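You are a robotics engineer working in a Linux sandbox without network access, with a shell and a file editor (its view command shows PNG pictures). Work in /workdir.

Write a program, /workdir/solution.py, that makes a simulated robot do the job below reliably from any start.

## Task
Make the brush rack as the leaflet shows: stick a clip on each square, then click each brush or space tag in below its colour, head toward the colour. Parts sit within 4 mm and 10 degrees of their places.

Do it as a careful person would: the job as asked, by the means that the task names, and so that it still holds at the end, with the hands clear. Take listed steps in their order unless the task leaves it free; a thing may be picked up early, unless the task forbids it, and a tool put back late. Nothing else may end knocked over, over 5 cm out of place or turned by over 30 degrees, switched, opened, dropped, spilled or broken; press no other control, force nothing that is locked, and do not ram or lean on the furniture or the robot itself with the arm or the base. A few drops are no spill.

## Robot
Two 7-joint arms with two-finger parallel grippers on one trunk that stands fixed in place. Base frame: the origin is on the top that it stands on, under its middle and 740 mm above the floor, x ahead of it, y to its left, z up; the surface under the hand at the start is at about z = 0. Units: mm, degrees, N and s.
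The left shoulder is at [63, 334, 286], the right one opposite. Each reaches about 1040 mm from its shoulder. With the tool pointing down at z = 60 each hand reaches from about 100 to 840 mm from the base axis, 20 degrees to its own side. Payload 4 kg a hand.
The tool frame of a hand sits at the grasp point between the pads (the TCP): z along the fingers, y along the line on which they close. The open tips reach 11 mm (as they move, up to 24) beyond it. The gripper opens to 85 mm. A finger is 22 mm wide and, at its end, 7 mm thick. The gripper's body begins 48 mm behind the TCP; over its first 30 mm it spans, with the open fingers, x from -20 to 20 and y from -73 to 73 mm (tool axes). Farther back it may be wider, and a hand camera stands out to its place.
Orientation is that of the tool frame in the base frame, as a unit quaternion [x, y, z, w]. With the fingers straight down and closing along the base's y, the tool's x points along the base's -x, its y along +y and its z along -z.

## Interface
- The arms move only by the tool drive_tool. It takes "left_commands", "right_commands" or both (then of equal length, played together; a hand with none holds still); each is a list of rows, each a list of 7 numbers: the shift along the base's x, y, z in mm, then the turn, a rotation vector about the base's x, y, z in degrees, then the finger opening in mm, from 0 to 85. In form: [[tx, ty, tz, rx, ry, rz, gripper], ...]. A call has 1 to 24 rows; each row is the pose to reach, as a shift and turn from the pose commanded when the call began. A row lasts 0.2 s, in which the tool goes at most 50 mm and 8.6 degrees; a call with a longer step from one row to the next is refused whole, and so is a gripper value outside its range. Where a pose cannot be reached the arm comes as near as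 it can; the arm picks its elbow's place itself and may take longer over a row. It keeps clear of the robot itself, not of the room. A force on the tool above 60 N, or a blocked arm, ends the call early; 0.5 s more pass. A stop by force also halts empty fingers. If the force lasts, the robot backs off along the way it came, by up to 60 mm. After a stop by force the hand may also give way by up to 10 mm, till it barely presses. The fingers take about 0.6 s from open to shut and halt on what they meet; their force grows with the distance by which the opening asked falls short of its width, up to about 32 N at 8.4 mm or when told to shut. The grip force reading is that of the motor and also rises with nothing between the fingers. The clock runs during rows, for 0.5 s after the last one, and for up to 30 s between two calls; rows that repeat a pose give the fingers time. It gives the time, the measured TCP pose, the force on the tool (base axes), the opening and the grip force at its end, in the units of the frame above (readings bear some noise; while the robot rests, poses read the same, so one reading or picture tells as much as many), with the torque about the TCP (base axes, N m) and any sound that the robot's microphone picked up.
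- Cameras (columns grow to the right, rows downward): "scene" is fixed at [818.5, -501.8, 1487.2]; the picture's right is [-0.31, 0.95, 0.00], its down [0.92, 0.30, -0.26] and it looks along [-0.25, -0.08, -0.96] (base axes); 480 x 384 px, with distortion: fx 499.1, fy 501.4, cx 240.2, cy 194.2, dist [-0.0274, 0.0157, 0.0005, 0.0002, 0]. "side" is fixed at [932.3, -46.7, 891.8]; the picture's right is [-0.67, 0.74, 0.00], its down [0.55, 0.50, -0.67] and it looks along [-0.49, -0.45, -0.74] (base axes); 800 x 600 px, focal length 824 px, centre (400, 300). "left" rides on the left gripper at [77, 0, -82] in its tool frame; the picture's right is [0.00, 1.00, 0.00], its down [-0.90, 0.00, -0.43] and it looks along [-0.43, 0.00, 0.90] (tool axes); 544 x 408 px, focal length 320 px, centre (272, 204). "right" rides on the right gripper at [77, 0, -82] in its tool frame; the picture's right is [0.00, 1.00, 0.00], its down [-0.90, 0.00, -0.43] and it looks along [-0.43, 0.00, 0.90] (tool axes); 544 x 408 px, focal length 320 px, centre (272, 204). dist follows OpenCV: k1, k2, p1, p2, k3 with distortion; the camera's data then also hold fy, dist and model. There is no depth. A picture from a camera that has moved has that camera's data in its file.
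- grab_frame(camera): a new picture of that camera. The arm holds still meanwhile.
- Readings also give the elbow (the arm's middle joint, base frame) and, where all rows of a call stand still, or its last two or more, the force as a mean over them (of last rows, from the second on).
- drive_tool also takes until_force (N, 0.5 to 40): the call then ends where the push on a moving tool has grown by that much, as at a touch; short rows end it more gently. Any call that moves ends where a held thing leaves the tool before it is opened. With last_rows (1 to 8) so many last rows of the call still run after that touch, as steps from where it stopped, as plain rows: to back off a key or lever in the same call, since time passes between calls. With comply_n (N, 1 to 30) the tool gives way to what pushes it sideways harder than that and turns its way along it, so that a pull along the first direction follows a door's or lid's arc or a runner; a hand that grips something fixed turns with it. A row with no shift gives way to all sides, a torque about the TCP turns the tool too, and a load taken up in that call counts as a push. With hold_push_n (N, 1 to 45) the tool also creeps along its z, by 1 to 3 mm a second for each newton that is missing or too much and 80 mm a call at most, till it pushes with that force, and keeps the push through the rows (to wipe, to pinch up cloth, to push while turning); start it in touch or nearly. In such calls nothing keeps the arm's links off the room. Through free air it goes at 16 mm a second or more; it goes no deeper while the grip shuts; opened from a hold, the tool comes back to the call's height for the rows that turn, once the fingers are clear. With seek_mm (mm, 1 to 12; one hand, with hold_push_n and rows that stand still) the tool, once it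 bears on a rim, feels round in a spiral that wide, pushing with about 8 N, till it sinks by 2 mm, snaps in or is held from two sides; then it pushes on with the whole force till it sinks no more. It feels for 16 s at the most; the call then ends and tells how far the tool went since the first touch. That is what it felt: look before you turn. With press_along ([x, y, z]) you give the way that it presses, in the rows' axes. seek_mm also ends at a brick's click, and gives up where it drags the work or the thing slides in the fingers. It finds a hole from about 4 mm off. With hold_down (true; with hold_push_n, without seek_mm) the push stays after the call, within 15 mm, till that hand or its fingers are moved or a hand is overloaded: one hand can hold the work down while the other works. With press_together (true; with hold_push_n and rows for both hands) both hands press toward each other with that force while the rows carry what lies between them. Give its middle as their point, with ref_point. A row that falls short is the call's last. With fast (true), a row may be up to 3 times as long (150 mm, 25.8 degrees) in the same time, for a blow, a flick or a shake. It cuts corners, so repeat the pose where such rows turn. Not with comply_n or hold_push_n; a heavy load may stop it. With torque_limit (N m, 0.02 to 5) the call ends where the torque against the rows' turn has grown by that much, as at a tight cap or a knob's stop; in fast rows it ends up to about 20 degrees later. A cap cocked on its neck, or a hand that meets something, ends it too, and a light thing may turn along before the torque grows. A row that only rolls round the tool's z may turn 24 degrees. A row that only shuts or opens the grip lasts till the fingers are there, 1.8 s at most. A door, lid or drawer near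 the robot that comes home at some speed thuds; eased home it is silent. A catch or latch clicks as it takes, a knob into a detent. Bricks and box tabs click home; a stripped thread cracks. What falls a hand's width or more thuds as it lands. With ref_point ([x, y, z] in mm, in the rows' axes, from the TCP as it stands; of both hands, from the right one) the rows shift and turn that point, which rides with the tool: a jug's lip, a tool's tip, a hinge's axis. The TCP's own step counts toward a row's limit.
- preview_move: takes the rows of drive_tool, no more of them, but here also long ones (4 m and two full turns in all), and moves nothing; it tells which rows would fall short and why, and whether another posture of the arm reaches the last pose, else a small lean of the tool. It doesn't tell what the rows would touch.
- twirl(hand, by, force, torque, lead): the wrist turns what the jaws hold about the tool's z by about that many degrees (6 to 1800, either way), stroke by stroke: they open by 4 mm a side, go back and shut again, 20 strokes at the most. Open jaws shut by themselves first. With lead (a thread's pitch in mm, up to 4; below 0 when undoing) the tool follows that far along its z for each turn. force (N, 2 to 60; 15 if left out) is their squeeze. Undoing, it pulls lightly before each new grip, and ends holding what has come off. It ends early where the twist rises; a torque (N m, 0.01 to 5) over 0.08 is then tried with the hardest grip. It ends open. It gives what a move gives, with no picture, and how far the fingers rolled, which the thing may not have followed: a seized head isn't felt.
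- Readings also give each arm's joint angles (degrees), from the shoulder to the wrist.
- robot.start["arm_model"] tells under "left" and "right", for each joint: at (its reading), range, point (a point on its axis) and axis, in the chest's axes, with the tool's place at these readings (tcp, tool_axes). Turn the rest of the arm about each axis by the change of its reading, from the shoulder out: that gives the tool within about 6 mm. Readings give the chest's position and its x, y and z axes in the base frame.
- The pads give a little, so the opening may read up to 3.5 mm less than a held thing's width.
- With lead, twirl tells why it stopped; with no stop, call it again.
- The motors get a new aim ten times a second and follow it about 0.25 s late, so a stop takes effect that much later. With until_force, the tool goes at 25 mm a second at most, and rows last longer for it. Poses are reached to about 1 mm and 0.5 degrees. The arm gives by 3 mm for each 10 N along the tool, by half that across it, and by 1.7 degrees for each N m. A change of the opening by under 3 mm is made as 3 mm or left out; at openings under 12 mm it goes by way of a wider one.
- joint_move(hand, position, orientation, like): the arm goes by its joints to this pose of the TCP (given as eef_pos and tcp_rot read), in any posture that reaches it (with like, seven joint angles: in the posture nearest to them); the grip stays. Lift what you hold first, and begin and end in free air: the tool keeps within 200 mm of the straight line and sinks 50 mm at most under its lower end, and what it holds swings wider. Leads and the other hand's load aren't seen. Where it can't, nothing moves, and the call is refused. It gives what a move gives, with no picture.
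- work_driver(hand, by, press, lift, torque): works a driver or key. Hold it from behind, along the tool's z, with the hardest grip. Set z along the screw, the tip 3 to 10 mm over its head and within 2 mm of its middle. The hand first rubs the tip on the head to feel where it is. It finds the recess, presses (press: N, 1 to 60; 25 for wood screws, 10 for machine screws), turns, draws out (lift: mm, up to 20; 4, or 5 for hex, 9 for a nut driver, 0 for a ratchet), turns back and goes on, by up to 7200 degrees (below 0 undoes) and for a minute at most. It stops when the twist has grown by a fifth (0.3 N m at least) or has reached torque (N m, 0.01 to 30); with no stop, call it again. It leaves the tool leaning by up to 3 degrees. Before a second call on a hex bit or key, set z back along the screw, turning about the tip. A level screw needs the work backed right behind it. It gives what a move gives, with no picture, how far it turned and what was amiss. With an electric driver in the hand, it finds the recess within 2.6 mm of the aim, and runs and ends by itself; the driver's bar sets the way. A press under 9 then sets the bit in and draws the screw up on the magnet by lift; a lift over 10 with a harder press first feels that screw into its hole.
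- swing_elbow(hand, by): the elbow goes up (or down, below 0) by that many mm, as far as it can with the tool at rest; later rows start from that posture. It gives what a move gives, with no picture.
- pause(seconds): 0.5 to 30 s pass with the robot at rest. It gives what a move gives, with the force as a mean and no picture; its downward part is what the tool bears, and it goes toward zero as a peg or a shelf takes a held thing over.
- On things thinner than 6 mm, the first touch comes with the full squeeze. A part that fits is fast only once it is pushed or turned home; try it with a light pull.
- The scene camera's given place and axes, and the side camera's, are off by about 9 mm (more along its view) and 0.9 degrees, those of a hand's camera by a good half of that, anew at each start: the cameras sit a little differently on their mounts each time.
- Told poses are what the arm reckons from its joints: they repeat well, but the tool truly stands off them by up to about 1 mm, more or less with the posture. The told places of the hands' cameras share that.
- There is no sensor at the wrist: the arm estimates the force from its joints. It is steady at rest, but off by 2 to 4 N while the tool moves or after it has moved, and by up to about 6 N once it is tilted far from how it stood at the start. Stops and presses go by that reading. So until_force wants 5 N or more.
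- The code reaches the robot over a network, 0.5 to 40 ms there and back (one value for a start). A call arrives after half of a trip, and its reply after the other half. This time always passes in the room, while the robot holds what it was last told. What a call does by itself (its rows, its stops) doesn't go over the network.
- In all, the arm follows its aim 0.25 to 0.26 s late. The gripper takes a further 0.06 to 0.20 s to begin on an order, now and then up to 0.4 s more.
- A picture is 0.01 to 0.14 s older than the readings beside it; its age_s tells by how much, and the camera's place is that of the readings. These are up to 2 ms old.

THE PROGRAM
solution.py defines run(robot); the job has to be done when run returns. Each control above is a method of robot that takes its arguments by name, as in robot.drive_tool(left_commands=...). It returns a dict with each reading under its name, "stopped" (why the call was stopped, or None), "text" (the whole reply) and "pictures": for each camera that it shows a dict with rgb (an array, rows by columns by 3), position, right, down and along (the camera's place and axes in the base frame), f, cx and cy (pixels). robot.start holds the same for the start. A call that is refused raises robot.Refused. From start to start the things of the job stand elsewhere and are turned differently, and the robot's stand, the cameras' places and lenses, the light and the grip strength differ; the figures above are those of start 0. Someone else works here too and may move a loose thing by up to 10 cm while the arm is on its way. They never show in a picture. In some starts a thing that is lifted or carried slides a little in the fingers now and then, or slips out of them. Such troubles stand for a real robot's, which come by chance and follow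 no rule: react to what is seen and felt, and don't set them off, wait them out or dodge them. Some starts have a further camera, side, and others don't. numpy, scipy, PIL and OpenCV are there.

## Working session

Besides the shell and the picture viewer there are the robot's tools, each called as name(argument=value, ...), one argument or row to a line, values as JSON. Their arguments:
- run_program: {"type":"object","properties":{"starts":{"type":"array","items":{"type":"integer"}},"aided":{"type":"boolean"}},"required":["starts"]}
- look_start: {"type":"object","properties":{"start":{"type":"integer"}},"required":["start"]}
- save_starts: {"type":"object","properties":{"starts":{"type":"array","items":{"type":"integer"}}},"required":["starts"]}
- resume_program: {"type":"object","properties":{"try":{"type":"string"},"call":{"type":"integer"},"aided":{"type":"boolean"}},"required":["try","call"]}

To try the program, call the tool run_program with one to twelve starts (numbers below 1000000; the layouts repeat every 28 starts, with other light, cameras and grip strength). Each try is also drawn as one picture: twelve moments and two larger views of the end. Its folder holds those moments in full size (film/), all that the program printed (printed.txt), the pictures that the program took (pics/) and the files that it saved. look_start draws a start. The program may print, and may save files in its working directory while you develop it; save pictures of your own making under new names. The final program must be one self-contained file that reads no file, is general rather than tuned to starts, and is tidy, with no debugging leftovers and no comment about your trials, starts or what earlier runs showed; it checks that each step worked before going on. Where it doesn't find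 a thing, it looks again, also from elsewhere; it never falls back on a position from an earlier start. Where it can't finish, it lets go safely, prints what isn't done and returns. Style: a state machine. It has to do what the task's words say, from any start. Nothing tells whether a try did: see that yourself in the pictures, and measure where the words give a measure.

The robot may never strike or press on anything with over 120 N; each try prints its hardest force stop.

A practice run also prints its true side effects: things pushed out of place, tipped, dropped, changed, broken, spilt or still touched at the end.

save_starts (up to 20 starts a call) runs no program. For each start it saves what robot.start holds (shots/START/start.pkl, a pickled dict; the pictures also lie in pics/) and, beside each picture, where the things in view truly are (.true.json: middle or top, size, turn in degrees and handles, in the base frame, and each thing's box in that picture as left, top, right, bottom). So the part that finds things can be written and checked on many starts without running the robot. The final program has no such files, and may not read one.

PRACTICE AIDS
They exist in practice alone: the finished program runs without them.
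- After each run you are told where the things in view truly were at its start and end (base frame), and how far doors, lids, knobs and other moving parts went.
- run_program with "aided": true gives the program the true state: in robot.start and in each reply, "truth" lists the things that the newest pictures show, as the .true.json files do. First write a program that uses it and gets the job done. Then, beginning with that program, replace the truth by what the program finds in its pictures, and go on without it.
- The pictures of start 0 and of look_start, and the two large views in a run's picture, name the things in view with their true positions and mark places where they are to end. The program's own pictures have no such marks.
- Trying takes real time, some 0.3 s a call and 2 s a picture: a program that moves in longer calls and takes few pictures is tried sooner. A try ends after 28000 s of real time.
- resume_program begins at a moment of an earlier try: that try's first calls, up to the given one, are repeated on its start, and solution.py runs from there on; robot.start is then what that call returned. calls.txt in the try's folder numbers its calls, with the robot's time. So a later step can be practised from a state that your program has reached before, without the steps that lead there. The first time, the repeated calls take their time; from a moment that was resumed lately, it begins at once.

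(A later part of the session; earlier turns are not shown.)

run_program(
  starts=[319,320,321,322,323,324,325,326,327,328,329,330],
)

```text
start 319: the program ran to its end; ended at 1404 s after 888 calls; force stops 0; side effects: none; picture: runs/054_start319/film.png
truly, at the start (base frame, mm): beaded brush frame middle [332.0, -650.0, 15.0], turned 90.0 degrees; adhesive brush clip middle [528.0, -923.0, 15.0], turned 33.0 degrees; adhesive brush clip middle [551.0, -785.0, 13.0], turned -28.0 degrees; adhesive brush clip middle [544.0, -643.0, 15.0], turned 101.0 degrees; adhesive brush clip middle [502.0, -565.0, 15.0], turned 2.0 degrees; adhesive brush clip middle [539.0, -507.0, 15.0], turned -161.0 degrees; adhesive brush clip middle [560.0, -704.0, 7.0], turned -25.0 degrees; adhesive brush clip middle [495.0, -258.0, 15.0], turned -76.0 degrees; adhesive brush clip middle [427.0, -302.0, 15.0], turned -151.0 degrees; ink brush middle [315.0, -281.0, 20.0], turned 87.0 degrees; space tag middle [520.0, -383.0, 14.0], turned 118.0 degrees; ink brush middle [483.0, -1035.0, 20.0], turned -120.0 degrees; ink brush middle [310.0, -401.0, 20.0], turned 88.0 degrees; space tag middle [317.0, -953.0, 14.0], turned 84.0 degrees; ink brush middle [277.0, -1091.0, 16.0], turned 30.0 degrees; ink brush middle [305.0, -339.0, 20.0], turned 92.0 degrees
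truly, at the end (base frame, mm): beaded brush frame middle [333.0, -651.0, 15.0], turned 90.0 degrees; adhesive brush clip middle [311.0, -628.0, 24.0], turned -90.0 degrees; adhesive brush clip middle [311.0, -538.0, 24.0], turned 90.0 degrees; adhesive brush clip middle [311.0, -764.0, 24.0], turned 90.0 degrees; adhesive brush clip middle [311.0, -493.0, 24.0], turned -90.0 degrees; adhesive brush clip middle [311.0, -719.0, 24.0], turned 90.0 degrees; adhesive brush clip middle [311.0, -583.0, 24.0], turned -90.0 degrees; adhesive brush clip middle [311.0, -673.0, 24.0], turned -90.0 degrees; adhesive brush clip middle [311.0, -809.0, 24.0], turned 90.0 degrees; ink brush middle [329.0, -809.0, 29.0], turned 89.0 degrees; space tag middle [324.0, -764.0, 23.0], turned 90.0 degrees; ink brush middle [329.0, -719.0, 29.0], turned 90.0 degrees; ink brush middle [328.0, -674.0, 29.0], turned 88.0 degrees; space tag middle [324.0, -629.0, 23.0], turned 88.0 degrees; ink brush middle [328.0, -584.0, 29.0], turned 90.0 degrees; ink brush middle [328.0, -539.0, 29.0], turned 88.0 degrees
set_aside, the clip of square 6: the part slipped out of the fingers
grasp, the clip of square 6: the fingers didn't close on the part as they should
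The rack is complete.

start 320: the program ran to its end; ended at 1398 s after 868 calls; force stops 0; side effects: none; picture: runs/054_start320/film.png
truly, at the start (base frame, mm): beaded brush frame middle [332.0, -650.0, 15.0], turned 90.0 degrees; adhesive brush clip middle [560.0, -730.0, 11.0], turned 138.0 degrees; adhesive brush clip middle [554.0, -806.0, 12.0], turned 109.0 degrees; adhesive brush clip middle [505.0, -798.0, 15.0], turned 137.0 degrees; adhesive brush clip middle [532.0, -430.0, 15.0], turned 27.0 degrees; adhesive brush clip middle [342.0, -887.0, 15.0], turned -129.0 degrees; adhesive brush clip middle [471.0, -415.0, 15.0], turned -116.0 degrees; adhesive brush clip middle [561.0, -476.0, 10.0], turned 121.0 degrees; adhesive brush clip middle [394.0, -365.0, 15.0], turned -13.0 degrees; ink brush middle [235.0, -262.0, 18.0], turned 111.0 degrees; space tag middle [478.0, -296.0, 14.0], turned -109.0 degrees; ink brush middle [529.0, -920.0, 20.0], turned -178.0 degrees; ink brush middle [338.0, -411.0, 20.0], turned -95.0 degrees; space tag middle [345.0, -1027.0, 14.0], turned -72.0 degrees; ink brush middle [200.0, -1038.0, 16.0], turned -14.0 degrees; ink brush middle [292.0, -338.0, 20.0], turned 92.0 degrees
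truly, at the end (base frame, mm): beaded brush frame middle [333.0, -651.0, 15.0], turned 90.0 degrees; adhesive brush clip middle [311.0, -584.0, 24.0], turned 90.0 degrees; adhesive brush clip middle [311.0, -629.0, 24.0], turned 90.0 degrees; adhesive brush clip middle [311.0, -493.0, 24.0], turned 90.0 degrees; adhesive brush clip middle [310.0, -673.0, 24.0], turned -90.0 degrees; adhesive brush clip middle [311.0, -764.0, 24.0], turned -90.0 degrees; adhesive brush clip middle [311.0, -808.0, 24.0], turned 90.0 degrees; adhesive brush clip middle [311.0, -539.0, 24.0], turned -90.0 degrees; adhesive brush clip middle [311.0, -719.0, 24.0], turned -90.0 degrees; ink brush middle [329.0, -808.0, 29.0], turned 90.0 degrees; space tag middle [324.0, -764.0, 23.0], turned 90.0 degrees; ink brush middle [329.0, -719.0, 29.0], turned 90.0 degrees; ink brush middle [328.0, -673.0, 29.0], turned 91.0 degrees; space tag middle [324.0, -628.0, 23.0], turned 91.0 degrees; ink brush middle [328.0, -584.0, 29.0], turned 89.0 degrees; ink brush middle [329.0, -538.0, 29.0], turned 91.0 degrees
The rack is complete.

start 321: the program ran to its end; ended at 1237 s after 798 calls; force stops 0; side effects: none; picture: runs/054_start321/film.png
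truly, at the start (base frame, mm): beaded brush frame middle [332.0, -650.0, 15.0], turned 90.0 degrees; adhesive brush clip middle [440.0, -1072.0, 15.0], turned -147.0 degrees; adhesive brush clip middle [485.0, -1045.0, 15.0], turned 60.0 degrees; adhesive brush clip middle [538.0, -481.0, 15.0], turned -169.0 degrees; adhesive brush clip middle [484.0, -587.0, 15.0], turned -83.0 degrees; adhesive brush clip middle [542.0, -840.0, 15.0], turned -48.0 degrees; adhesive brush clip middle [274.0, -374.0, 15.0], turned 48.0 degrees; adhesive brush clip middle [529.0, -565.0, 15.0], turned -54.0 degrees; adhesive brush clip middle [475.0, -293.0, 15.0], turned 46.0 degrees; ink brush middle [315.0, -281.0, 20.0], turned 87.0 degrees; space tag middle [438.0, -351.0, 14.0], turned 86.0 degrees; ink brush middle [314.0, -961.0, 20.0], turned 88.0 degrees; ink brush middle [368.0, -238.0, 20.0], turned -92.0 degrees; space tag middle [507.0, -962.0, 14.0], turned 128.0 degrees; ink brush middle [323.0, -1081.0, 17.0], turned 121.0 degrees; ink brush middle [194.0, -336.0, 12.0], turned 179.0 degrees
truly, at the end (base frame, mm): beaded brush frame middle [332.0, -651.0, 15.0], turned 90.0 degrees; adhesive brush clip middle [311.0, -629.0, 24.0], turned 90.0 degrees; adhesive brush clip middle [311.0, -584.0, 24.0], turned -90.0 degrees; adhesive brush clip middle [310.0, -674.0, 24.0], turned 90.0 degrees; adhesive brush clip middle [311.0, -493.0, 24.0], turned -90.0 degrees; adhesive brush clip middle [310.0, -809.0, 24.0], turned -90.0 degrees; adhesive brush clip middle [310.0, -718.0, 24.0], turned 90.0 degrees; adhesive brush clip middle [311.0, -538.0, 24.0], turned -90.0 degrees; adhesive brush clip middle [310.0, -764.0, 24.0], turned -90.0 degrees; ink brush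 middle [328.0, -809.0, 29.0], turned 89.0 degrees; space tag middle [324.0, -764.0, 23.0], turned 90.0 degrees; ink brush middle [327.0, -718.0, 29.0], turned 90.0 degrees; ink brush middle [328.0, -674.0, 29.0], turned 91.0 degrees; space tag middle [324.0, -629.0, 23.0], turned 90.0 degrees; ink brush middle [328.0, -584.0, 29.0], turned 89.0 degrees; ink brush middle [329.0, -539.0, 29.0], turned 90.0 degrees
The rack is complete.

start 322: the program ran to its end; ended at 1420 s after 878 calls; force stops 0; side effects: none; picture: runs/054_start322/film.png
truly, at the start (base frame, mm): beaded brush frame middle [333.0, -670.0, 15.0], turned 91.0 degrees; adhesive brush clip middle [495.0, -1015.0, 15.0], turned 27.0 degrees; adhesive brush clip middle [557.0, -594.0, 11.0], turned 75.0 degrees; adhesive brush clip middle [484.0, -815.0, 15.0], turned 177.0 degrees; adhesive brush clip middle [553.0, -691.0, 12.0], turned -175.0 degrees; adhesive brush clip middle [479.0, -589.0, 15.0], turned 131.0 degrees; adhesive brush clip middle [552.0, -541.0, 12.0], turned 55.0 degrees; adhesive brush clip middle [499.0, -633.0, 15.0], turned -5.0 degrees; adhesive brush clip middle [557.0, -763.0, 12.0], turned -118.0 degrees; ink brush middle [542.0, -292.0, 17.0], turned -166.0 degrees; space tag middle [451.0, -278.0, 14.0], turned 155.0 degrees; ink brush middle [321.0, -981.0, 20.0], turned 89.0 degrees; ink brush middle [306.0, -421.0, 20.0], turned 89.0 degrees; space tag middle [423.0, -1100.0, 14.0], turned 151.0 degrees; ink brush middle [240.0, -1082.0, 18.0], turned 128.0 degrees; ink brush middle [384.0, -224.0, 16.0], turned 178.0 degrees
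truly, at the end (base frame, mm): beaded brush frame middle [334.0, -671.0, 15.0], turned 91.0 degrees; adhesive brush clip middle [316.0, -828.0, 24.0], turned -89.0 degrees; adhesive brush clip middle [312.0, -648.0, 24.0], turned -89.0 degrees; adhesive brush clip middle [311.0, -603.0, 24.0], turned 91.0 degrees; adhesive brush clip middle [310.0, -559.0, 24.0], turned 91.0 degrees; adhesive brush clip middle [313.0, -694.0, 24.0], turned 92.0 degrees; adhesive brush clip middle [314.0, -738.0, 24.0], turned -88.0 degrees; adhesive brush clip middle [310.0, -514.0, 24.0], turned -89.0 degrees; adhesive brush clip middle [314.0, -783.0, 24.0], turned 91.0 degrees; ink brush middle [333.0, -828.0, 29.0], turned 90.0 degrees; space tag middle [328.0, -782.0, 23.0], turned 92.0 degrees; ink brush middle [331.0, -737.0, 29.0], turned 92.0 degrees; ink brush middle [330.0, -693.0, 29.0], turned 91.0 degrees; space tag middle [325.0, -648.0, 23.0], turned 91.0 degrees; ink brush middle [329.0, -603.0, 29.0], turned 90.0 degrees; ink brush middle [328.0, -558.0, 29.0], turned 91.0 degrees
The rack is complete.

start 323: the program ran to its end; ended at 1237 s after 808 calls; force stops 0; side effects: none; picture: runs/054_start323/film.png
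truly, at the start (base frame, mm): beaded brush frame middle [328.0, -648.0, 15.0], turned 91.0 degrees; adhesive brush clip middle [513.0, -755.0, 15.0], turned -152.0 degrees; adhesive brush clip middle [556.0, -641.0, 10.0], turned 116.0 degrees; adhesive brush clip middle [476.0, -673.0, 15.0], turned 29.0 degrees; adhesive brush clip middle [477.0, -539.0, 15.0], turned -148.0 degrees; adhesive brush clip middle [415.0, -909.0, 15.0], turned -89.0 degrees; adhesive brush clip middle [511.0, -454.0, 15.0], turned -118.0 degrees; adhesive brush clip middle [553.0, -833.0, 12.0], turned 128.0 degrees; adhesive brush clip middle [495.0, -618.0, 15.0], turned -54.0 degrees; ink brush middle [397.0, -229.0, 19.0], turned 179.0 degrees; space tag middle [504.0, -361.0, 14.0], turned -73.0 degrees; ink brush middle [365.0, -953.0, 20.0], turned -94.0 degrees; ink brush middle [301.0, -399.0, 20.0], turned 89.0 degrees; space tag middle [517.0, -900.0, 14.0], turned -99.0 degrees; ink brush middle [332.0, -1066.0, 19.0], turned 52.0 degrees; ink brush middle [272.0, -269.0, 20.0], turned 125.0 degrees
truly, at the end (base frame, mm): beaded brush frame middle [329.0, -649.0, 15.0], turned 91.0 degrees; adhesive brush clip middle [306.0, -626.0, 24.0], turned 91.0 degrees; adhesive brush clip middle [304.0, -537.0, 24.0], turned -89.0 degrees; adhesive brush clip middle [308.0, -717.0, 24.0], turned -89.0 degrees; adhesive brush clip middle [305.0, -581.0, 24.0], turned 91.0 degrees; adhesive brush clip middle [310.0, -807.0, 24.0], turned -89.0 degrees; adhesive brush clip middle [310.0, -762.0, 24.0], turned 91.0 degrees; adhesive brush clip middle [307.0, -672.0, 24.0], turned 91.0 degrees; adhesive brush clip middle [303.0, -492.0, 24.0], turned -89.0 degrees; ink brush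 middle [328.0, -806.0, 29.0], turned 91.0 degrees; space tag middle [323.0, -762.0, 23.0], turned 91.0 degrees; ink brush middle [326.0, -717.0, 29.0], turned 92.0 degrees; ink brush middle [325.0, -671.0, 29.0], turned 92.0 degrees; space tag middle [319.0, -626.0, 23.0], turned 92.0 degrees; ink brush middle [323.0, -581.0, 29.0], turned 92.0 degrees; ink brush middle [322.0, -537.0, 29.0], turned 91.0 degrees
The rack is complete.

start 324: the program ran to its end; ended at 1313 s after 834 calls; force stops 0; side effects: none; picture: runs/054_start324/film.png
truly, at the start (base frame, mm): beaded brush frame middle [326.0, -661.0, 15.0], turned 89.0 degrees; adhesive brush clip middle [546.0, -644.0, 13.0], turned 106.0 degrees; adhesive brush clip middle [479.0, -913.0, 15.0], turned -79.0 degrees; adhesive brush clip middle [539.0, -574.0, 15.0], turned 135.0 degrees; adhesive brush clip middle [536.0, -427.0, 15.0], turned -144.0 degrees; adhesive brush clip middle [411.0, -928.0, 15.0], turned -170.0 degrees; adhesive brush clip middle [416.0, -364.0, 15.0], turned -138.0 degrees; adhesive brush clip middle [362.0, -287.0, 15.0], turned -138.0 degrees; adhesive brush clip middle [495.0, -422.0, 15.0], turned 30.0 degrees; ink brush middle [433.0, -259.0, 20.0], turned -176.0 degrees; space tag middle [531.0, -369.0, 14.0], turned 88.0 degrees; ink brush middle [204.0, -1032.0, 19.0], turned -156.0 degrees; ink brush middle [307.0, -411.0, 20.0], turned 87.0 degrees; space tag middle [498.0, -1023.0, 14.0], turned -82.0 degrees; ink brush middle [344.0, -1082.0, 18.0], turned -128.0 degrees; ink brush middle [244.0, -302.0, 20.0], turned -64.0 degrees
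truly, at the end (base frame, mm): beaded brush frame middle [327.0, -662.0, 15.0], turned 89.0 degrees; adhesive brush clip middle [307.0, -504.0, 24.0], turned 89.0 degrees; adhesive brush clip middle [306.0, -640.0, 24.0], turned 89.0 degrees; adhesive brush clip middle [307.0, -549.0, 24.0], turned 89.0 degrees; adhesive brush clip middle [305.0, -684.0, 24.0], turned 89.0 degrees; adhesive brush clip middle [306.0, -595.0, 24.0], turned 89.0 degrees; adhesive brush clip middle [305.0, -730.0, 24.0], turned 89.0 degrees; adhesive brush clip middle [304.0, -819.0, 24.0], turned 90.0 degrees; adhesive brush clip middle [304.0, -775.0, 24.0], turned -91.0 degrees; ink brush middle [322.0, -819.0, 29.0], turned 90.0 degrees; space tag middle [317.0, -775.0, 23.0], turned 89.0 degrees; ink brush middle [322.0, -731.0, 29.0], turned 88.0 degrees; ink brush middle [323.0, -685.0, 29.0], turned 89.0 degrees; space tag middle [319.0, -640.0, 23.0], turned 89.0 degrees; ink brush middle [324.0, -595.0, 29.0], turned 89.0 degrees; ink brush middle [324.0, -549.0, 29.0], turned 89.0 degrees
grasp, the brush or tag of square 3: the fingers didn't close on the part as they should
grasp, the brush or tag of square 3: the part slipped out of the fingers
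grasp, the brush or tag of square 7: the part slipped out of the fingers
The rack is complete.

start 325: the program ran to its end; ended at 1187 s after 778 calls; force stops 0; side effects: none; picture: runs/054_start325/film.png
truly, at the start (base frame, mm): beaded brush frame middle [336.0, -641.0, 15.0], turned 90.0 degrees; adhesive brush clip middle [498.0, -679.0, 15.0], turned 84.0 degrees; adhesive brush clip middle [531.0, -861.0, 15.0], turned -129.0 degrees; adhesive brush clip middle [505.0, -626.0, 15.0], turned 91.0 degrees; adhesive brush clip middle [544.0, -466.0, 15.0], turned -81.0 degrees; adhesive brush clip middle [481.0, -588.0, 15.0], turned 74.0 degrees; adhesive brush clip middle [486.0, -404.0, 15.0], turned 49.0 degrees; adhesive brush clip middle [556.0, -651.0, 12.0], turned -96.0 degrees; adhesive brush clip middle [431.0, -256.0, 15.0], turned -109.0 degrees; ink brush middle [320.0, -272.0, 20.0], turned 87.0 degrees; space tag middle [499.0, -244.0, 14.0], turned 38.0 degrees; ink brush middle [507.0, -989.0, 20.0], turned 132.0 degrees; ink brush middle [298.0, -407.0, 20.0], turned 92.0 degrees; space tag middle [452.0, -887.0, 14.0], turned 115.0 degrees; ink brush middle [186.0, -1059.0, 16.0], turned -49.0 degrees; ink brush middle [310.0, -331.0, 20.0], turned 92.0 degrees
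truly, at the end (base frame, mm): beaded brush frame middle [337.0, -643.0, 15.0], turned 90.0 degrees; adhesive brush clip middle [314.0, -575.0, 24.0], turned 89.0 degrees; adhesive brush clip middle [314.0, -709.0, 24.0], turned -90.0 degrees; adhesive brush clip middle [315.0, -530.0, 24.0], turned 90.0 degrees; adhesive brush clip middle [314.0, -799.0, 24.0], turned -90.0 degrees; adhesive brush clip middle [314.0, -620.0, 24.0], turned -90.0 degrees; adhesive brush clip middle [315.0, -665.0, 24.0], turned -90.0 degrees; adhesive brush clip middle [315.0, -485.0, 24.0], turned 90.0 degrees; adhesive brush clip middle [314.0, -756.0, 24.0], turned 90.0 degrees; ink brush middle [331.0, -800.0, 29.0], turned 89.0 degrees; space tag middle [327.0, -756.0, 23.0], turned 89.0 degrees; ink brush middle [332.0, -710.0, 29.0], turned 90.0 degrees; ink brush middle [332.0, -665.0, 29.0], turned 90.0 degrees; space tag middle [328.0, -620.0, 23.0], turned 91.0 degrees; ink brush middle [332.0, -575.0, 29.0], turned 90.0 degrees; ink brush middle [332.0, -530.0, 29.0], turned 91.0 degrees
The rack is complete.

start 326: the program ran to its end; ended at 1415 s after 874 calls; force stops 0; side effects: none; picture: runs/054_start326/film.png
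truly, at the start (base frame, mm): beaded brush frame middle [332.0, -650.0, 15.0], turned 90.0 degrees; adhesive brush clip middle [431.0, -1023.0, 15.0], turned -24.0 degrees; adhesive brush clip middle [495.0, -804.0, 15.0], turned 14.0 degrees; adhesive brush clip middle [558.0, -626.0, 7.0], turned -179.0 degrees; adhesive brush clip middle [503.0, -876.0, 15.0], turned 96.0 degrees; adhesive brush clip middle [561.0, -575.0, 11.0], turned -45.0 degrees; adhesive brush clip middle [513.0, -551.0, 15.0], turned 72.0 degrees; adhesive brush clip middle [555.0, -776.0, 11.0], turned 90.0 degrees; adhesive brush clip middle [537.0, -664.0, 15.0], turned -71.0 degrees; ink brush middle [231.0, -271.0, 20.0], turned -108.0 degrees; space tag middle [472.0, -288.0, 14.0], turned 110.0 degrees; ink brush middle [223.0, -1054.0, 20.0], turned -7.0 degrees; ink brush middle [507.0, -395.0, 19.0], turned -109.0 degrees; space tag middle [529.0, -960.0, 14.0], turned -108.0 degrees; ink brush middle [297.0, -1067.0, 18.0], turned -160.0 degrees; ink brush middle [313.0, -354.0, 20.0], turned -91.0 degrees
truly, at the end (base frame, mm): beaded brush frame middle [333.0, -651.0, 15.0], turned 90.0 degrees; adhesive brush clip middle [310.0, -762.0, 24.0], turned -90.0 degrees; adhesive brush clip middle [311.0, -494.0, 24.0], turned -90.0 degrees; adhesive brush clip middle [310.0, -674.0, 24.0], turned 90.0 degrees; adhesive brush clip middle [311.0, -809.0, 24.0], turned 90.0 degrees; adhesive brush clip middle [311.0, -628.0, 24.0], turned -90.0 degrees; adhesive brush clip middle [310.0, -538.0, 24.0], turned 90.0 degrees; adhesive brush clip middle [311.0, -584.0, 24.0], turned -90.0 degrees; adhesive brush clip middle [311.0, -718.0, 24.0], turned -90.0 degrees; ink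 brush middle [329.0, -809.0, 29.0], turned 90.0 degrees; space tag middle [324.0, -763.0, 23.0], turned 90.0 degrees; ink brush middle [329.0, -718.0, 29.0], turned 90.0 degrees; ink brush middle [328.0, -674.0, 29.0], turned 89.0 degrees; space tag middle [324.0, -628.0, 23.0], turned 90.0 degrees; ink brush middle [328.0, -584.0, 29.0], turned 89.0 degrees; ink brush middle [328.0, -539.0, 29.0], turned 89.0 degrees
The rack is complete.

start 327: the program ran to its end; ended at 1326 s after 840 calls; force stops 0; side effects: none; picture: runs/054_start327/film.png
truly, at the start (base frame, mm): beaded brush frame middle [332.0, -650.0, 15.0], turned 90.0 degrees; adhesive brush clip middle [420.0, -1022.0, 15.0], turned 97.0 degrees; adhesive brush clip middle [555.0, -814.0, 11.0], turned -74.0 degrees; adhesive brush clip middle [476.0, -586.0, 15.0], turned 175.0 degrees; adhesive brush clip middle [530.0, -638.0, 15.0], turned 121.0 degrees; adhesive brush clip middle [544.0, -337.0, 15.0], turned 158.0 degrees; adhesive brush clip middle [492.0, -480.0, 15.0], turned 48.0 degrees; adhesive brush clip middle [481.0, -269.0, 15.0], turned 14.0 degrees; adhesive brush clip middle [538.0, -393.0, 15.0], turned -124.0 degrees; ink brush middle [228.0, -281.0, 19.0], turned -75.0 degrees; space tag middle [473.0, -341.0, 14.0], turned 2.0 degrees; ink brush middle [315.0, -961.0, 20.0], turned 88.0 degrees; ink brush middle [263.0, -411.0, 20.0], turned -90.0 degrees; space tag middle [530.0, -948.0, 14.0], turned -74.0 degrees; ink brush middle [314.0, -1054.0, 20.0], turned 99.0 degrees; ink brush middle [305.0, -339.0, 20.0], turned 92.0 degrees
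truly, at the end (base frame, mm): beaded brush frame middle [333.0, -651.0, 15.0], turned 90.0 degrees; adhesive brush clip middle [311.0, -808.0, 24.0], turned -90.0 degrees; adhesive brush clip middle [311.0, -630.0, 24.0], turned -90.0 degrees; adhesive brush clip middle [311.0, -493.0, 24.0], turned 90.0 degrees; adhesive brush clip middle [311.0, -584.0, 24.0], turned 90.0 degrees; adhesive brush clip middle [311.0, -673.0, 24.0], turned 90.0 degrees; adhesive brush clip middle [311.0, -539.0, 24.0], turned -90.0 degrees; adhesive brush clip middle [311.0, -719.0, 24.0], turned -90.0 degrees; adhesive brush clip middle [311.0, -764.0, 24.0], turned 90.0 degrees; ink brush middle [329.0, -808.0, 29.0], turned 90.0 degrees; space tag middle [324.0, -763.0, 23.0], turned 91.0 degrees; ink brush middle [329.0, -719.0, 29.0], turned 90.0 degrees; ink brush middle [328.0, -673.0, 29.0], turned 91.0 degrees; space tag middle [324.0, -629.0, 23.0], turned 91.0 degrees; ink brush middle [328.0, -583.0, 29.0], turned 91.0 degrees; ink brush middle [329.0, -539.0, 29.0], turned 89.0 degrees
place, the clip of square 3: the part slipped out of the fingers
The rack is complete.

start 328: the program ran to its end; ended at 1388 s after 850 calls; force stops 0; side effects: none; picture: runs/054_start328/film.png
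truly, at the start (base frame, mm): beaded brush frame middle [332.0, -650.0, 15.0], turned 90.0 degrees; adhesive brush clip middle [407.0, -1000.0, 15.0], turned 177.0 degrees; adhesive brush clip middle [507.0, -880.0, 15.0], turned 18.0 degrees; adhesive brush clip middle [510.0, -760.0, 15.0], turned -113.0 degrees; adhesive brush clip middle [513.0, -829.0, 15.0], turned -141.0 degrees; adhesive brush clip middle [509.0, -485.0, 15.0], turned -87.0 degrees; adhesive brush clip middle [552.0, -695.0, 12.0], turned -158.0 degrees; adhesive brush clip middle [551.0, -478.0, 13.0], turned -141.0 degrees; adhesive brush clip middle [558.0, -358.0, 11.0], turned 54.0 degrees; ink brush middle [398.0, -259.0, 20.0], turned 98.0 degrees; space tag middle [476.0, -386.0, 14.0], turned 170.0 degrees; ink brush middle [230.0, -1004.0, 20.0], turned -83.0 degrees; ink brush middle [310.0, -401.0, 20.0], turned 88.0 degrees; space tag middle [515.0, -956.0, 14.0], turned 8.0 degrees; ink brush middle [262.0, -1077.0, 18.0], turned 112.0 degrees; ink brush middle [236.0, -352.0, 20.0], turned -97.0 degrees
truly, at the end (base frame, mm): beaded brush frame middle [333.0, -651.0, 15.0], turned 90.0 degrees; adhesive brush clip middle [312.0, -763.0, 24.0], turned 90.0 degrees; adhesive brush clip middle [312.0, -808.0, 24.0], turned -90.0 degrees; adhesive brush clip middle [311.0, -719.0, 24.0], turned -90.0 degrees; adhesive brush clip middle [312.0, -493.0, 24.0], turned 90.0 degrees; adhesive brush clip middle [311.0, -583.0, 24.0], turned -90.0 degrees; adhesive brush clip middle [312.0, -673.0, 24.0], turned 90.0 degrees; adhesive brush clip middle [312.0, -538.0, 24.0], turned 90.0 degrees; adhesive brush clip middle [312.0, -628.0, 24.0], turned -90.0 degrees; ink brush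 middle [329.0, -807.0, 29.0], turned 91.0 degrees; space tag middle [325.0, -762.0, 23.0], turned 90.0 degrees; ink brush middle [329.0, -719.0, 29.0], turned 90.0 degrees; ink brush middle [330.0, -673.0, 29.0], turned 89.0 degrees; space tag middle [325.0, -628.0, 23.0], turned 91.0 degrees; ink brush middle [329.0, -583.0, 29.0], turned 90.0 degrees; ink brush middle [329.0, -538.0, 29.0], turned 90.0 degrees
grasp, the brush or tag of square 8: the fingers didn't close on the part as they should
The rack is complete.

start 329: the program ran to its end; ended at 1679 s after 1019 calls; force stops 0; side effects: none; picture: runs/054_start329/film.png
truly, at the start (base frame, mm): beaded brush frame middle [330.0, -651.0, 15.0], turned 91.0 degrees; adhesive brush clip middle [452.0, -902.0, 15.0], turned 89.0 degrees; adhesive brush clip middle [557.0, -662.0, 11.0], turned 164.0 degrees; adhesive brush clip middle [480.0, -521.0, 15.0], turned 123.0 degrees; adhesive brush clip middle [425.0, -415.0, 15.0], turned 150.0 degrees; adhesive brush clip middle [480.0, -843.0, 15.0], turned 163.0 degrees; adhesive brush clip middle [505.0, -425.0, 15.0], turned 143.0 degrees; adhesive brush clip middle [530.0, -588.0, 15.0], turned -16.0 degrees; adhesive brush clip middle [549.0, -437.0, 12.0], turned -21.0 degrees; ink brush middle [316.0, -287.0, 20.0], turned -80.0 degrees; space tag middle [463.0, -310.0, 14.0], turned 140.0 degrees; ink brush middle [384.0, -948.0, 20.0], turned -96.0 degrees; ink brush middle [305.0, -402.0, 20.0], turned 89.0 degrees; space tag middle [374.0, -1089.0, 11.0], turned 74.0 degrees; ink brush middle [200.0, -1095.0, 6.0], turned -139.0 degrees; ink brush middle [300.0, -341.0, 20.0], turned 93.0 degrees
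truly, at the end (base frame, mm): beaded brush frame middle [331.0, -652.0, 15.0], turned 91.0 degrees; adhesive brush clip middle [310.0, -765.0, 24.0], turned 91.0 degrees; adhesive brush clip middle [307.0, -496.0, 24.0], turned 91.0 degrees; adhesive brush clip middle [308.0, -630.0, 24.0], turned 90.0 degrees; adhesive brush clip middle [310.0, -810.0, 24.0], turned 91.0 degrees; adhesive brush clip middle [307.0, -585.0, 24.0], turned 91.0 degrees; adhesive brush clip middle [309.0, -721.0, 24.0], turned 91.0 degrees; adhesive brush clip middle [309.0, -675.0, 24.0], turned -89.0 degrees; adhesive brush clip middle [307.0, -540.0, 24.0], turned -89.0 degrees; ink brush middle [327.0, -810.0, 29.0], turned 91.0 degrees; space tag middle [323.0, -765.0, 23.0], turned 91.0 degrees; ink brush middle [326.0, -720.0, 29.0], turned 90.0 degrees; ink brush middle [326.0, -675.0, 29.0], turned 92.0 degrees; space tag middle [389.0, -1102.0, 6.0], turned 73.0 degrees; ink brush middle [325.0, -584.0, 29.0], turned 91.0 degrees; ink brush middle [325.0, -540.0, 29.0], turned 91.0 degrees
grasp, the brush or tag of square 1: the part isn't where it was
grasp, the brush or tag of square 5: the fingers didn't close on the part as they should
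grasp, the brush or tag of square 5: the fingers can't get at the part
grasp, the brush or tag of square 5: the fingers can't get at the part
grasp, the brush or tag of square 5: the fingers can't get at the part
grasp, the brush or tag of square 5: the fingers can't get at the part
grasp, the brush or tag of square 5: the fingers can't get at the part
grasp, the brush or tag of square 5: the fingers can't get at the part
grasp, the brush or tag of square 5: the fingers can't get at the part
grasp, the brush or tag of square 5: the fingers can't get at the part
grasp, the brush or tag of square 5: the fingers can't get at the part
grasp, the brush or tag of square 5: the fingers can't get at the part
grasp, the brush or tag of square 5: the fingers can't get at the part
grasp, the brush or tag of square 5: the fingers can't get at the part
grasp, the brush or tag of square 5: the fingers can't get at the part
grasp, the brush or tag of square 5: the fingers can't get at the part
grasp, the brush or tag of square 5: the fingers can't get at the part
Not done: the brush or tag of square 5

start 330: the program ran to its end; ended at 1392 s after 862 calls; force stops 0; side effects: none; picture: runs/054_start330/film.png
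truly, at the start (base frame, mm): beaded brush frame middle [326.0, -654.0, 15.0], turned 90.0 degrees; adhesive brush clip middle [532.0, -552.0, 15.0], turned 161.0 degrees; adhesive brush clip middle [313.0, -940.0, 15.0], turned -144.0 degrees; adhesive brush clip middle [550.0, -618.0, 11.0], turned 93.0 degrees; adhesive brush clip middle [496.0, -612.0, 15.0], turned 54.0 degrees; adhesive brush clip middle [504.0, -809.0, 15.0], turned -150.0 degrees; adhesive brush clip middle [543.0, -673.0, 13.0], turned 36.0 degrees; adhesive brush clip middle [552.0, -763.0, 10.0], turned 174.0 degrees; adhesive brush clip middle [369.0, -274.0, 15.0], turned -84.0 degrees; ink brush middle [442.0, -342.0, 20.0], turned -166.0 degrees; space tag middle [190.0, -348.0, 10.0], turned 179.0 degrees; ink brush middle [417.0, -1060.0, 20.0], turned 1.0 degrees; ink brush middle [303.0, -405.0, 20.0], turned 88.0 degrees; space tag middle [529.0, -978.0, 14.0], turned 166.0 degrees; ink brush middle [243.0, -1061.0, 20.0], turned -59.0 degrees; ink brush middle [298.0, -344.0, 20.0], turned 92.0 degrees
truly, at the end (base frame, mm): beaded brush frame middle [326.0, -655.0, 15.0], turned 90.0 degrees; adhesive brush clip middle [305.0, -723.0, 24.0], turned 90.0 degrees; adhesive brush clip middle [305.0, -813.0, 24.0], turned -90.0 degrees; adhesive brush clip middle [304.0, -542.0, 24.0], turned -90.0 degrees; adhesive brush clip middle [304.0, -497.0, 24.0], turned -90.0 degrees; adhesive brush clip middle [304.0, -632.0, 24.0], turned 91.0 degrees; adhesive brush clip middle [304.0, -588.0, 24.0], turned 90.0 degrees; adhesive brush clip middle [305.0, -678.0, 24.0], turned 90.0 degrees; adhesive brush clip middle [305.0, -767.0, 24.0], turned 90.0 degrees; ink brush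 middle [323.0, -813.0, 29.0], turned 89.0 degrees; space tag middle [319.0, -767.0, 23.0], turned 91.0 degrees; ink brush middle [323.0, -723.0, 29.0], turned 91.0 degrees; ink brush middle [322.0, -678.0, 29.0], turned 90.0 degrees; space tag middle [318.0, -632.0, 23.0], turned 89.0 degrees; ink brush middle [322.0, -588.0, 29.0], turned 90.0 degrees; ink brush middle [322.0, -542.0, 29.0], turned 91.0 degrees
The rack is complete.
```

```bash
cd /workdir && cat src/f_plan.py; sed -n 70,160p src/e_bench.py; ls runs/054_start329/pics | wc -l; ls runs/054_start329/pics/*right.png | tail -130 | xargs -n1 basename | cut -d_ -f1 | sort -n | tr '\n' ' '
```

```text
# ---------------------------------------------------------------- gripping and putting down

@dataclass
class Hold:
    """Where a part can be pinched: the fingertips best pass the point by bite, and must pass it by least."""
    point: tuple
    axis: np.ndarray
    width: float
    bite: float
    least: float
    cost: float


# Only the first hold of each shape suits the rack; the others serve to fetch a part that lies badly.
HOLDS = {
    CLIP: [Hold((0, 0, 9), X, 10, 4.4, -1, 0), Hold((0, 0, 9), Y, 13.5, 4.4, -1, 6),
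           Hold((0, 0, 1.3), X, 22, 3, 1, 10), Hold((0, 0, 1.3), Y, 22, 3, 1, 10)],
    BRUSH: [Hold((47.7, 0, AXIS_Z), Y, 19.5, 4.2, 1.8, 0), Hold((-38.7, 0, 10), Y, 24, 6, -1, 15),
            Hold((47.7, 0, AXIS_Z), Z, 12, 6, 1.5, 5), Hold((-38.7, 0, 12), Z, 24, 6, 1, 20),
            Hold((-38.7, 0, 15), X, 36, 4, 0, 30)],
    TAG: [Hold((34, 0, AXIS_Z), Y, 22.4, 4, -1, 0), Hold((-21, 0, 4.2), Y, 17.2, 2.8, -0.5, 25),
          Hold((34, 0, AXIS_Z), Z, 11, 4, -4, 5),
          Hold((34.3, -7.3, AXIS_Z), X, 43.3, 0, -1.8, 20), Hold((34.3, 7.3, AXIS_Z), X, 43.3, 0, -1.8, 20)]}
SYMMETRIES = {CLIP: (0, 180), BRUSH: (0,), TAG: (0,)}
TIP_CLEARANCE = 1.2
TIP_ROOM, FINGER_ROOM = 9.0, 14.5  # what a finger needs beside the opening: at its tip, and where it is thicker
PLAYS = (12, 5)  # how much wider than the part the fingers open: as a rule, and where room is short
RELEASE_LEANS = (55, 45, 35, 25, 15)
DETOUR_COST, HOPELESS_COST = 25, 280


@dataclass
class Grasp:
    shape: Shape
    hold: Hold
    tool: Pose
    opening: float
    held: Pose  # the part in the tool frame, once the fingers have squared it up
    direct: bool = False  # good enough to go straight to the rack

    def likeness(self, other):
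        """1 if both take a part that lies the same way up by the same hold, 2 if from the same side as well."""
        same_way_up = angle(Z @ self.tool.R @ self.held.R, Z @ other.tool.R @ other.held.R) < 25
        return (self.hold is other.hold and same_way_up) * (1 + self.held.near(other.held, 12, 20))

    @property
    def hover(self):
        """Drawn back along the fingers to the height for travel."""
        forward = self.tool.R @ Z
        return self.tool.moved(forward * (SAFE_Z - self.tool(fingertips(self.opening))[:, 2].min()) / forward[2])


def squared_up(held, hold):
    """Closing fingers turn the hold's axis onto theirs and push its point between them."""
    axis = held.R @ hold.axis
    rotation = turn(swing(axis, Y * np.sign(axis[1]))) @ held.R
    return Pose(rotation, held(hold.point) * (1, 0, 1) - rotation @ hold.point)


def placing(arm, grasp, target):
    """The tool's pose that brings the held part to the target with the wrist least wound up, or None."""
    tools = [target @ level_pose((0, 0, 0), yaw) @ grasp.held.inverse() for yaw in SYMMETRIES[grasp.shape]]
    return min(filter(arm.reaches, tools), key=lambda tool: abs(arm.posture(tool)[6]), default=None)


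def righting(grasp):
    """The tool's pose over the origin that lets the part go on the mat as upright and low as may be, with its cost."""
    upright = grasp.held.R.T
    lean, roll = swing(-Z, upright @ Z), heading((-upright[2, 2], upright[1, 2]))
    rotations = [turn(-unit(lean) * max(np.linalg.norm(lean) - limit, 0)) @ upright for limit in RELEASE_LEANS]
    rotations += [turn(X * (np.clip(roll, -limit, limit) - roll)) @ upright for limit in RELEASE_LEANS]
    options = []
    for rotation in rotations:
        tool = Pose(rotation, np.zeros(3))
        part, leaning = tool @ grasp.held, angle(rotation @ Z, -Z)
        height = MAT_Z - min(part(grasp.shape.points)[:, 2].min(), part.p[2],
                             tool(fingertips(grasp.hold.width + 10))[:, 2].min() - TIP_CLEARANCE,
                             tool(HAND)[:, 2].min() - BODY_CLEARANCE - 1)
        middle = part(grasp.shape.middle)
        fall = height + middle[2] - grasp.shape.middle[2] - MAT_Z
        finger_under = max(abs(rotation[2, 1]) - 0.3, 0)
        cost = 2 * max(part.tilt - 8, 0) + 0.5 * fall + 3 * max(fall - 8, 0) + 0.1 * leaning + 100 * finger_under
        if leaning < max(RELEASE_LEANS) + 1:
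            options.append((tool.moved(Z * height - flat(middle)), cost))
    return min(options, key=lambda option: option[1])


def attitudes(part):
    """Ways to set the fingers on a part, as (cost, hold, the tool's rotation, its pitch), the plainest first."""
    ways = []
    for hold in HOLDS[part.shape]:
        axis = part.pose.R @ hold.axis
        for flip, twist, roll in product((0, 180), (0, -15, 15, -30, 30), range(-35, 36, 5)):
            rolled = turn(Z * (heading(axis) + 90 + flip + twist)) @ DOWN @ turn(X * roll)
            askew = np.degrees(np.arccos(min(abs(axis @ rolled @ Y), 1)))
            for pitch in range(-55, 56, 5) if askew < 36 else ():
                cost = hold.cost + askew * max(0.8, hold.width / 22) + 0.4 * np.hypot(roll, pitch)
                ways.append((cost, hold, rolled @ turn(Y * pitch), pitch))
    return sorted(ways, key=lambda way: way[0])


def fit_fingers(part, hold, rotation, pitch, play, obstacles, level):
    """The deepest grasp in this attitude that touches nothing else, with a cost for what its bite lacks."""
    axis, point = part.pose.R @ hold.axis @ rotation, part.pose(hold.point)
    opening = hold.width / abs(axis[1]) + 22 * abs(axis[0] / axis[1]) + play
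    tips = Pose(rotation, point + rotation @ X * np.clip(pitch / 2, -7.5, 7.5))
    own, others = squared_up(tips.inverse() @ part.pose, hold)(part.shape.cloud), tips.inverse()(obstacles)
    in_the_way = np.vstack([own[abs(own[:, 1]) > hold.width / 2 + 1.5], others])
    beside = abs(in_the_way[:, 1]) - opening / 2
    depths = in_the_way[:, 2] + np.maximum(beside - TIP_ROOM, 0)
    depths = depths[(abs(in_the_way[:, 0]) < 12.5) & (beside < FINGER_ROOM)]
    corners = tips(flat(fingertips(opening)))
    uneven = hold.width / 2 * abs(axis[2])
    bite = min(hold.bite + uneven, depths.min(initial=np.inf) - 1.5,
               np.min(corners[:, 2] - level(corners) - TIP_CLEARANCE) / -rotation[2, 2])
    tool = tips.moved(rotation @ Z * (bite - tip_depth(hold.width)))
    cost = 5 * (hold.bite + uneven - bite) + 30 * max(hold.least + uneven - bite, 0) + 1.5 * (max(PLAYS) - play)
    return Grasp(part.shape, hold, tool, opening, squared_up(tool.inverse() @ part.pose, hold)), cost


def plan_grasp(arm, bench, part, views, target, fruitless):
    """The best way to take this part that isn't like the fruitless ones, or None."""
    around = bench.obstacles(CLEAR)
    obstacles = np.vstack([around, bench.frame(RIM)])
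    obstacles = obstacles[apart(obstacles, part.middle) < 130]
    level = partial(bench.level, views=views, least=MAT_Z if part.cloud[:, 2].min() > MAT_Z - 3 else TABLE_Z)
    best, lowest = None, np.inf
    for cost, hold, rotation, pitch in attitudes(part):
        if cost >= lowest:
            break
        if not arm.nearly_reaches(Pose(rotation, part.pose(hold.point) - rotation @ Z * 20)):
            continue
        grasp, lack = min((fit_fingers(part, hold, rotation, pitch, play, obstacles, level) for play in PLAYS),
                          key=lambda fit: fit[1])
        poses = grasp.tool, grasp.hover, grasp.tool.moved(Z * SAFE_Z)
        if cost + lack > min(lowest, HOPELESS_COST) or not all(map(arm.reaches, poses)):
            continue
        headroom = bench.headroom(grasp.tool, np.vstack([around, part.cloud]))
        if headroom < BODY_CLEARANCE:
            continue
        grasp.direct = cost + part.pose.tilt < 1 and lack < 5 and placing(arm, grasp, target) is not None
        cost += lack + max(2 * BODY_CLEARANCE - headroom, 0) + 0.02 * abs(arm.posture(grasp.tool)[6])
        cost += 0 if grasp.direct else DETOUR_COST + righting(grasp)[1]
        cost += 12 * sum(map(grasp.likeness, fruitless))
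        if cost < lowest:
            best, lowest = grasp, cost
    return best


def plan_berth(arm, bench, grasp):
    """The tool's pose for laying the held part on the mat, where it has room and can be taken well; or None."""
    over_origin, _ = righting(grasp)
    outline = np.vstack([grasp.held(grasp.shape.cloud[::12]), fingertips(grasp.hold.width + 24) - Z * 20])
    places, room = flat(bench.ground[::2, ::2].reshape(-1, 3)), bench.free_room()
    places = places[(abs(apart(places, arm.shoulder) - 490) < 160) & (room(places) > 15)]
    obstacles, options = bench.obstacles(LIKELY), []
    for yaw in range(0, 360, 15) if len(places) else ():
        tool = level_pose((0, 0, 0), yaw) @ over_origin
        outward = unit(flat(places - arm.shoulder)) @ (tool @ grasp.held).R @ X
        merit = (np.minimum(room(places[:, None] + tool(outline)).min(1), 30) + 8 * np.minimum(outward + 0.5, 0)
                 - 0.01 * apart(places, arm.pose.p) - 0.01 * angle(tool.R @ X, arm.pose.R @ X))
        options += zip(merit, [tool] * len(places), places)
    for _, tool, place in sorted(options, key=lambda option: -option[0]):
        tool = tool.moved(place)
        if arm.reaches(tool) and arm.reaches(arm.lifted(tool)) and bench.headroom(tool, obstacles) > BODY_CLEARANCE:
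            return tool
    return None
        same = [other for other in self.leads + self.fast()
                if other.colour == lead.colour and apart(other.middle, lead.middle) < spread]
        if all(lead.score > other.score for other in same):
            self.leads = [other for other in self.leads if not any(other is s for s in same)] + [lead]

    def forget(self, part):
        """Drops the leads that this part accounts for."""
        def is_it(lead):
            same_colour = part.colour is not None and lead.colour == part.colour
            return same_colour or np.mean(cKDTree(flat(part.cloud)).query(flat(lead.cloud))[0] < 6) > 0.6

        self.leads = [lead for lead in self.leads if not is_it(lead)]

    def fast(self):
        return [replace(part, pose=self.frame @ part.pose, score=np.inf) for part in self.fitted.values()]

    def is_fast(self, part):
        """Whether this is just one of the fitted parts seen again."""
        return any(fast.shape is part.shape and np.linalg.norm(fast.middle - part.middle) < 7 for fast in self.fast())

    def best_lead(self, colour):
        """A part that has strayed onto the rack is in the way, so it comes first."""
        def urgency(lead):
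            return lead.score + (lead.score > LIKELY[lead.shape] and within(self.frame, lead.middle, BOARD_HALF))
        return max((lead for lead in self.leads if lead.colour == colour), key=urgency, default=None)

    def examine(self, views, lead):
        """The loose part near this lead that best explains these close pictures, or None."""
        on_rack = within(self.frame, lead.middle, FRAME_HALF)
        if lead.colour is None:
            found = [fit_clip(views, lead.middle, 12, (17, 20, 23, 27, 31) if on_rack else (0, 2, 4, 6, 8))]
        else:
            found = [fit_coloured(views, self.colours[lead.colour], streak, ALL_ROLLS) for view in views
                     for streak in self.streaks(view, lead.colour, BOARD_Z + 8 if on_rack else MAT_Z)
                     if apart(streak[0], lead.middle) < 70]
        found = [part for part in found if part.score > FAINT[part.shape] and not self.is_fast(part)
                 and part.cloud[:, 2].min() > TABLE_Z - 7]
        return replace(max(found, key=lambda part: part.score), colour=lead.colour) if found else None

    def follow(self, views, part, spread):
        """The part fitted to these pictures, starting from where it is thought to be; None if it isn't there."""
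        if part.colour is None:
            pose = refine(CLIP, part.pose, views, any_edge, (4, 3, 2, 2), spread)
            score = clip_score(pose, views)
        else:
            colour = self.colours[part.colour]
            pose = refine(part.shape, part.pose, views, colour_edge(colour), (14, 8, 4, 3, 2), spread)
            score = colour_score(part.shape, pose, views, colour)
        return replace(part, pose=pose, score=score) if score > STILL_THERE[part.shape] else None

    def obstacles(self, scores):
        """The points of the parts seen with at least these scores, of each kind no more than the kit has."""
        ranked, clouds = sorted(self.leads + self.fast(), key=lambda lead: -lead.score), [np.zeros((0, 3))]
        for colour in (None, *range(SLOTS)):
            kind = [lead for lead in ranked if lead.colour == colour and lead.score > scores[lead.shape]]
            clouds += [lead.cloud for lead in kind[:SLOTS if colour is None else 1]]
        return np.vstack(clouds)

    def level(self, points, views, least):
        """The height of the surface under these points."""
        on_mat = np.any([sample(v.saturation, v.project(flat(points) + Z * MAT_Z)) < 0.2 for v in views], 0)
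        return np.select([within(self.frame, points, BOARD_HALF - 1), within(self.frame, points, FRAME_HALF + 1),
                          on_mat], [BOARD_Z, RIM_Z, MAT_Z], least)

    def headroom(self, tool, obstacles):
        """How far the hand's body stays above the mat, the frame and these points."""
        body = tool(HAND)
        body = body[body[:, 2] < body[:, 2].min() + 40]
        floor = np.where(within(self.frame, body, FRAME_HALF + 25), RIM_Z, MAT_Z)
        under = np.where(apart(body[:, None], obstacles) < 30, obstacles[:, 2], 0).max(1, initial=0)
        return np.min(body[:, 2] - np.maximum(floor, under))

    def free_room(self):
        """A function that tells how far points lie inside the bare, free part of the mat."""
        def cells(points):
            return (self.home.inverse()(points) - GROUND[0, 0])[..., :2] / GROUND_STEP

        free = ndimage.binary_closing(self.bare, np.ones((9, 9))) & ~within(self.frame, self.ground, FRAME_HALF)
        columns, rows = np.clip(cells(self.obstacles(LIKELY)) + 0.5, 0, np.array(free.shape[::-1]) - 1).astype(int).T
        free[rows, columns] = free[[0, -1]] = free[:, [0, -1]] = False
        room = ndimage.distance_transform_edt(free).astype(np.float32) * GROUND_STEP
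        return lambda points: sample(room, cells(points))
416
251 265 268 270 274 279 288 301 305 307 310 321 325 329 334 343 356 359 361 365 377 380 384 389 398 411 414 417 420 423 425 428 432 442 444 448 454 465 491 494 496 500 510 512 515 522 532 556 560 562 565 570 581 602 606 609 613 627 629 633 646 648 653 665 667 669 673 676 688 690 694 700 710 732 737 739 742 752 755 759 765 775 795 799 802 806 818 820 823 829 839 861 864 866 869 875 885 909 912 915 919 926 928 932 934 936 940 942 944 948 950 953 955 957 959 961 963 968 971 973 975 979 981 983 987 989 991 995 997 999 
```

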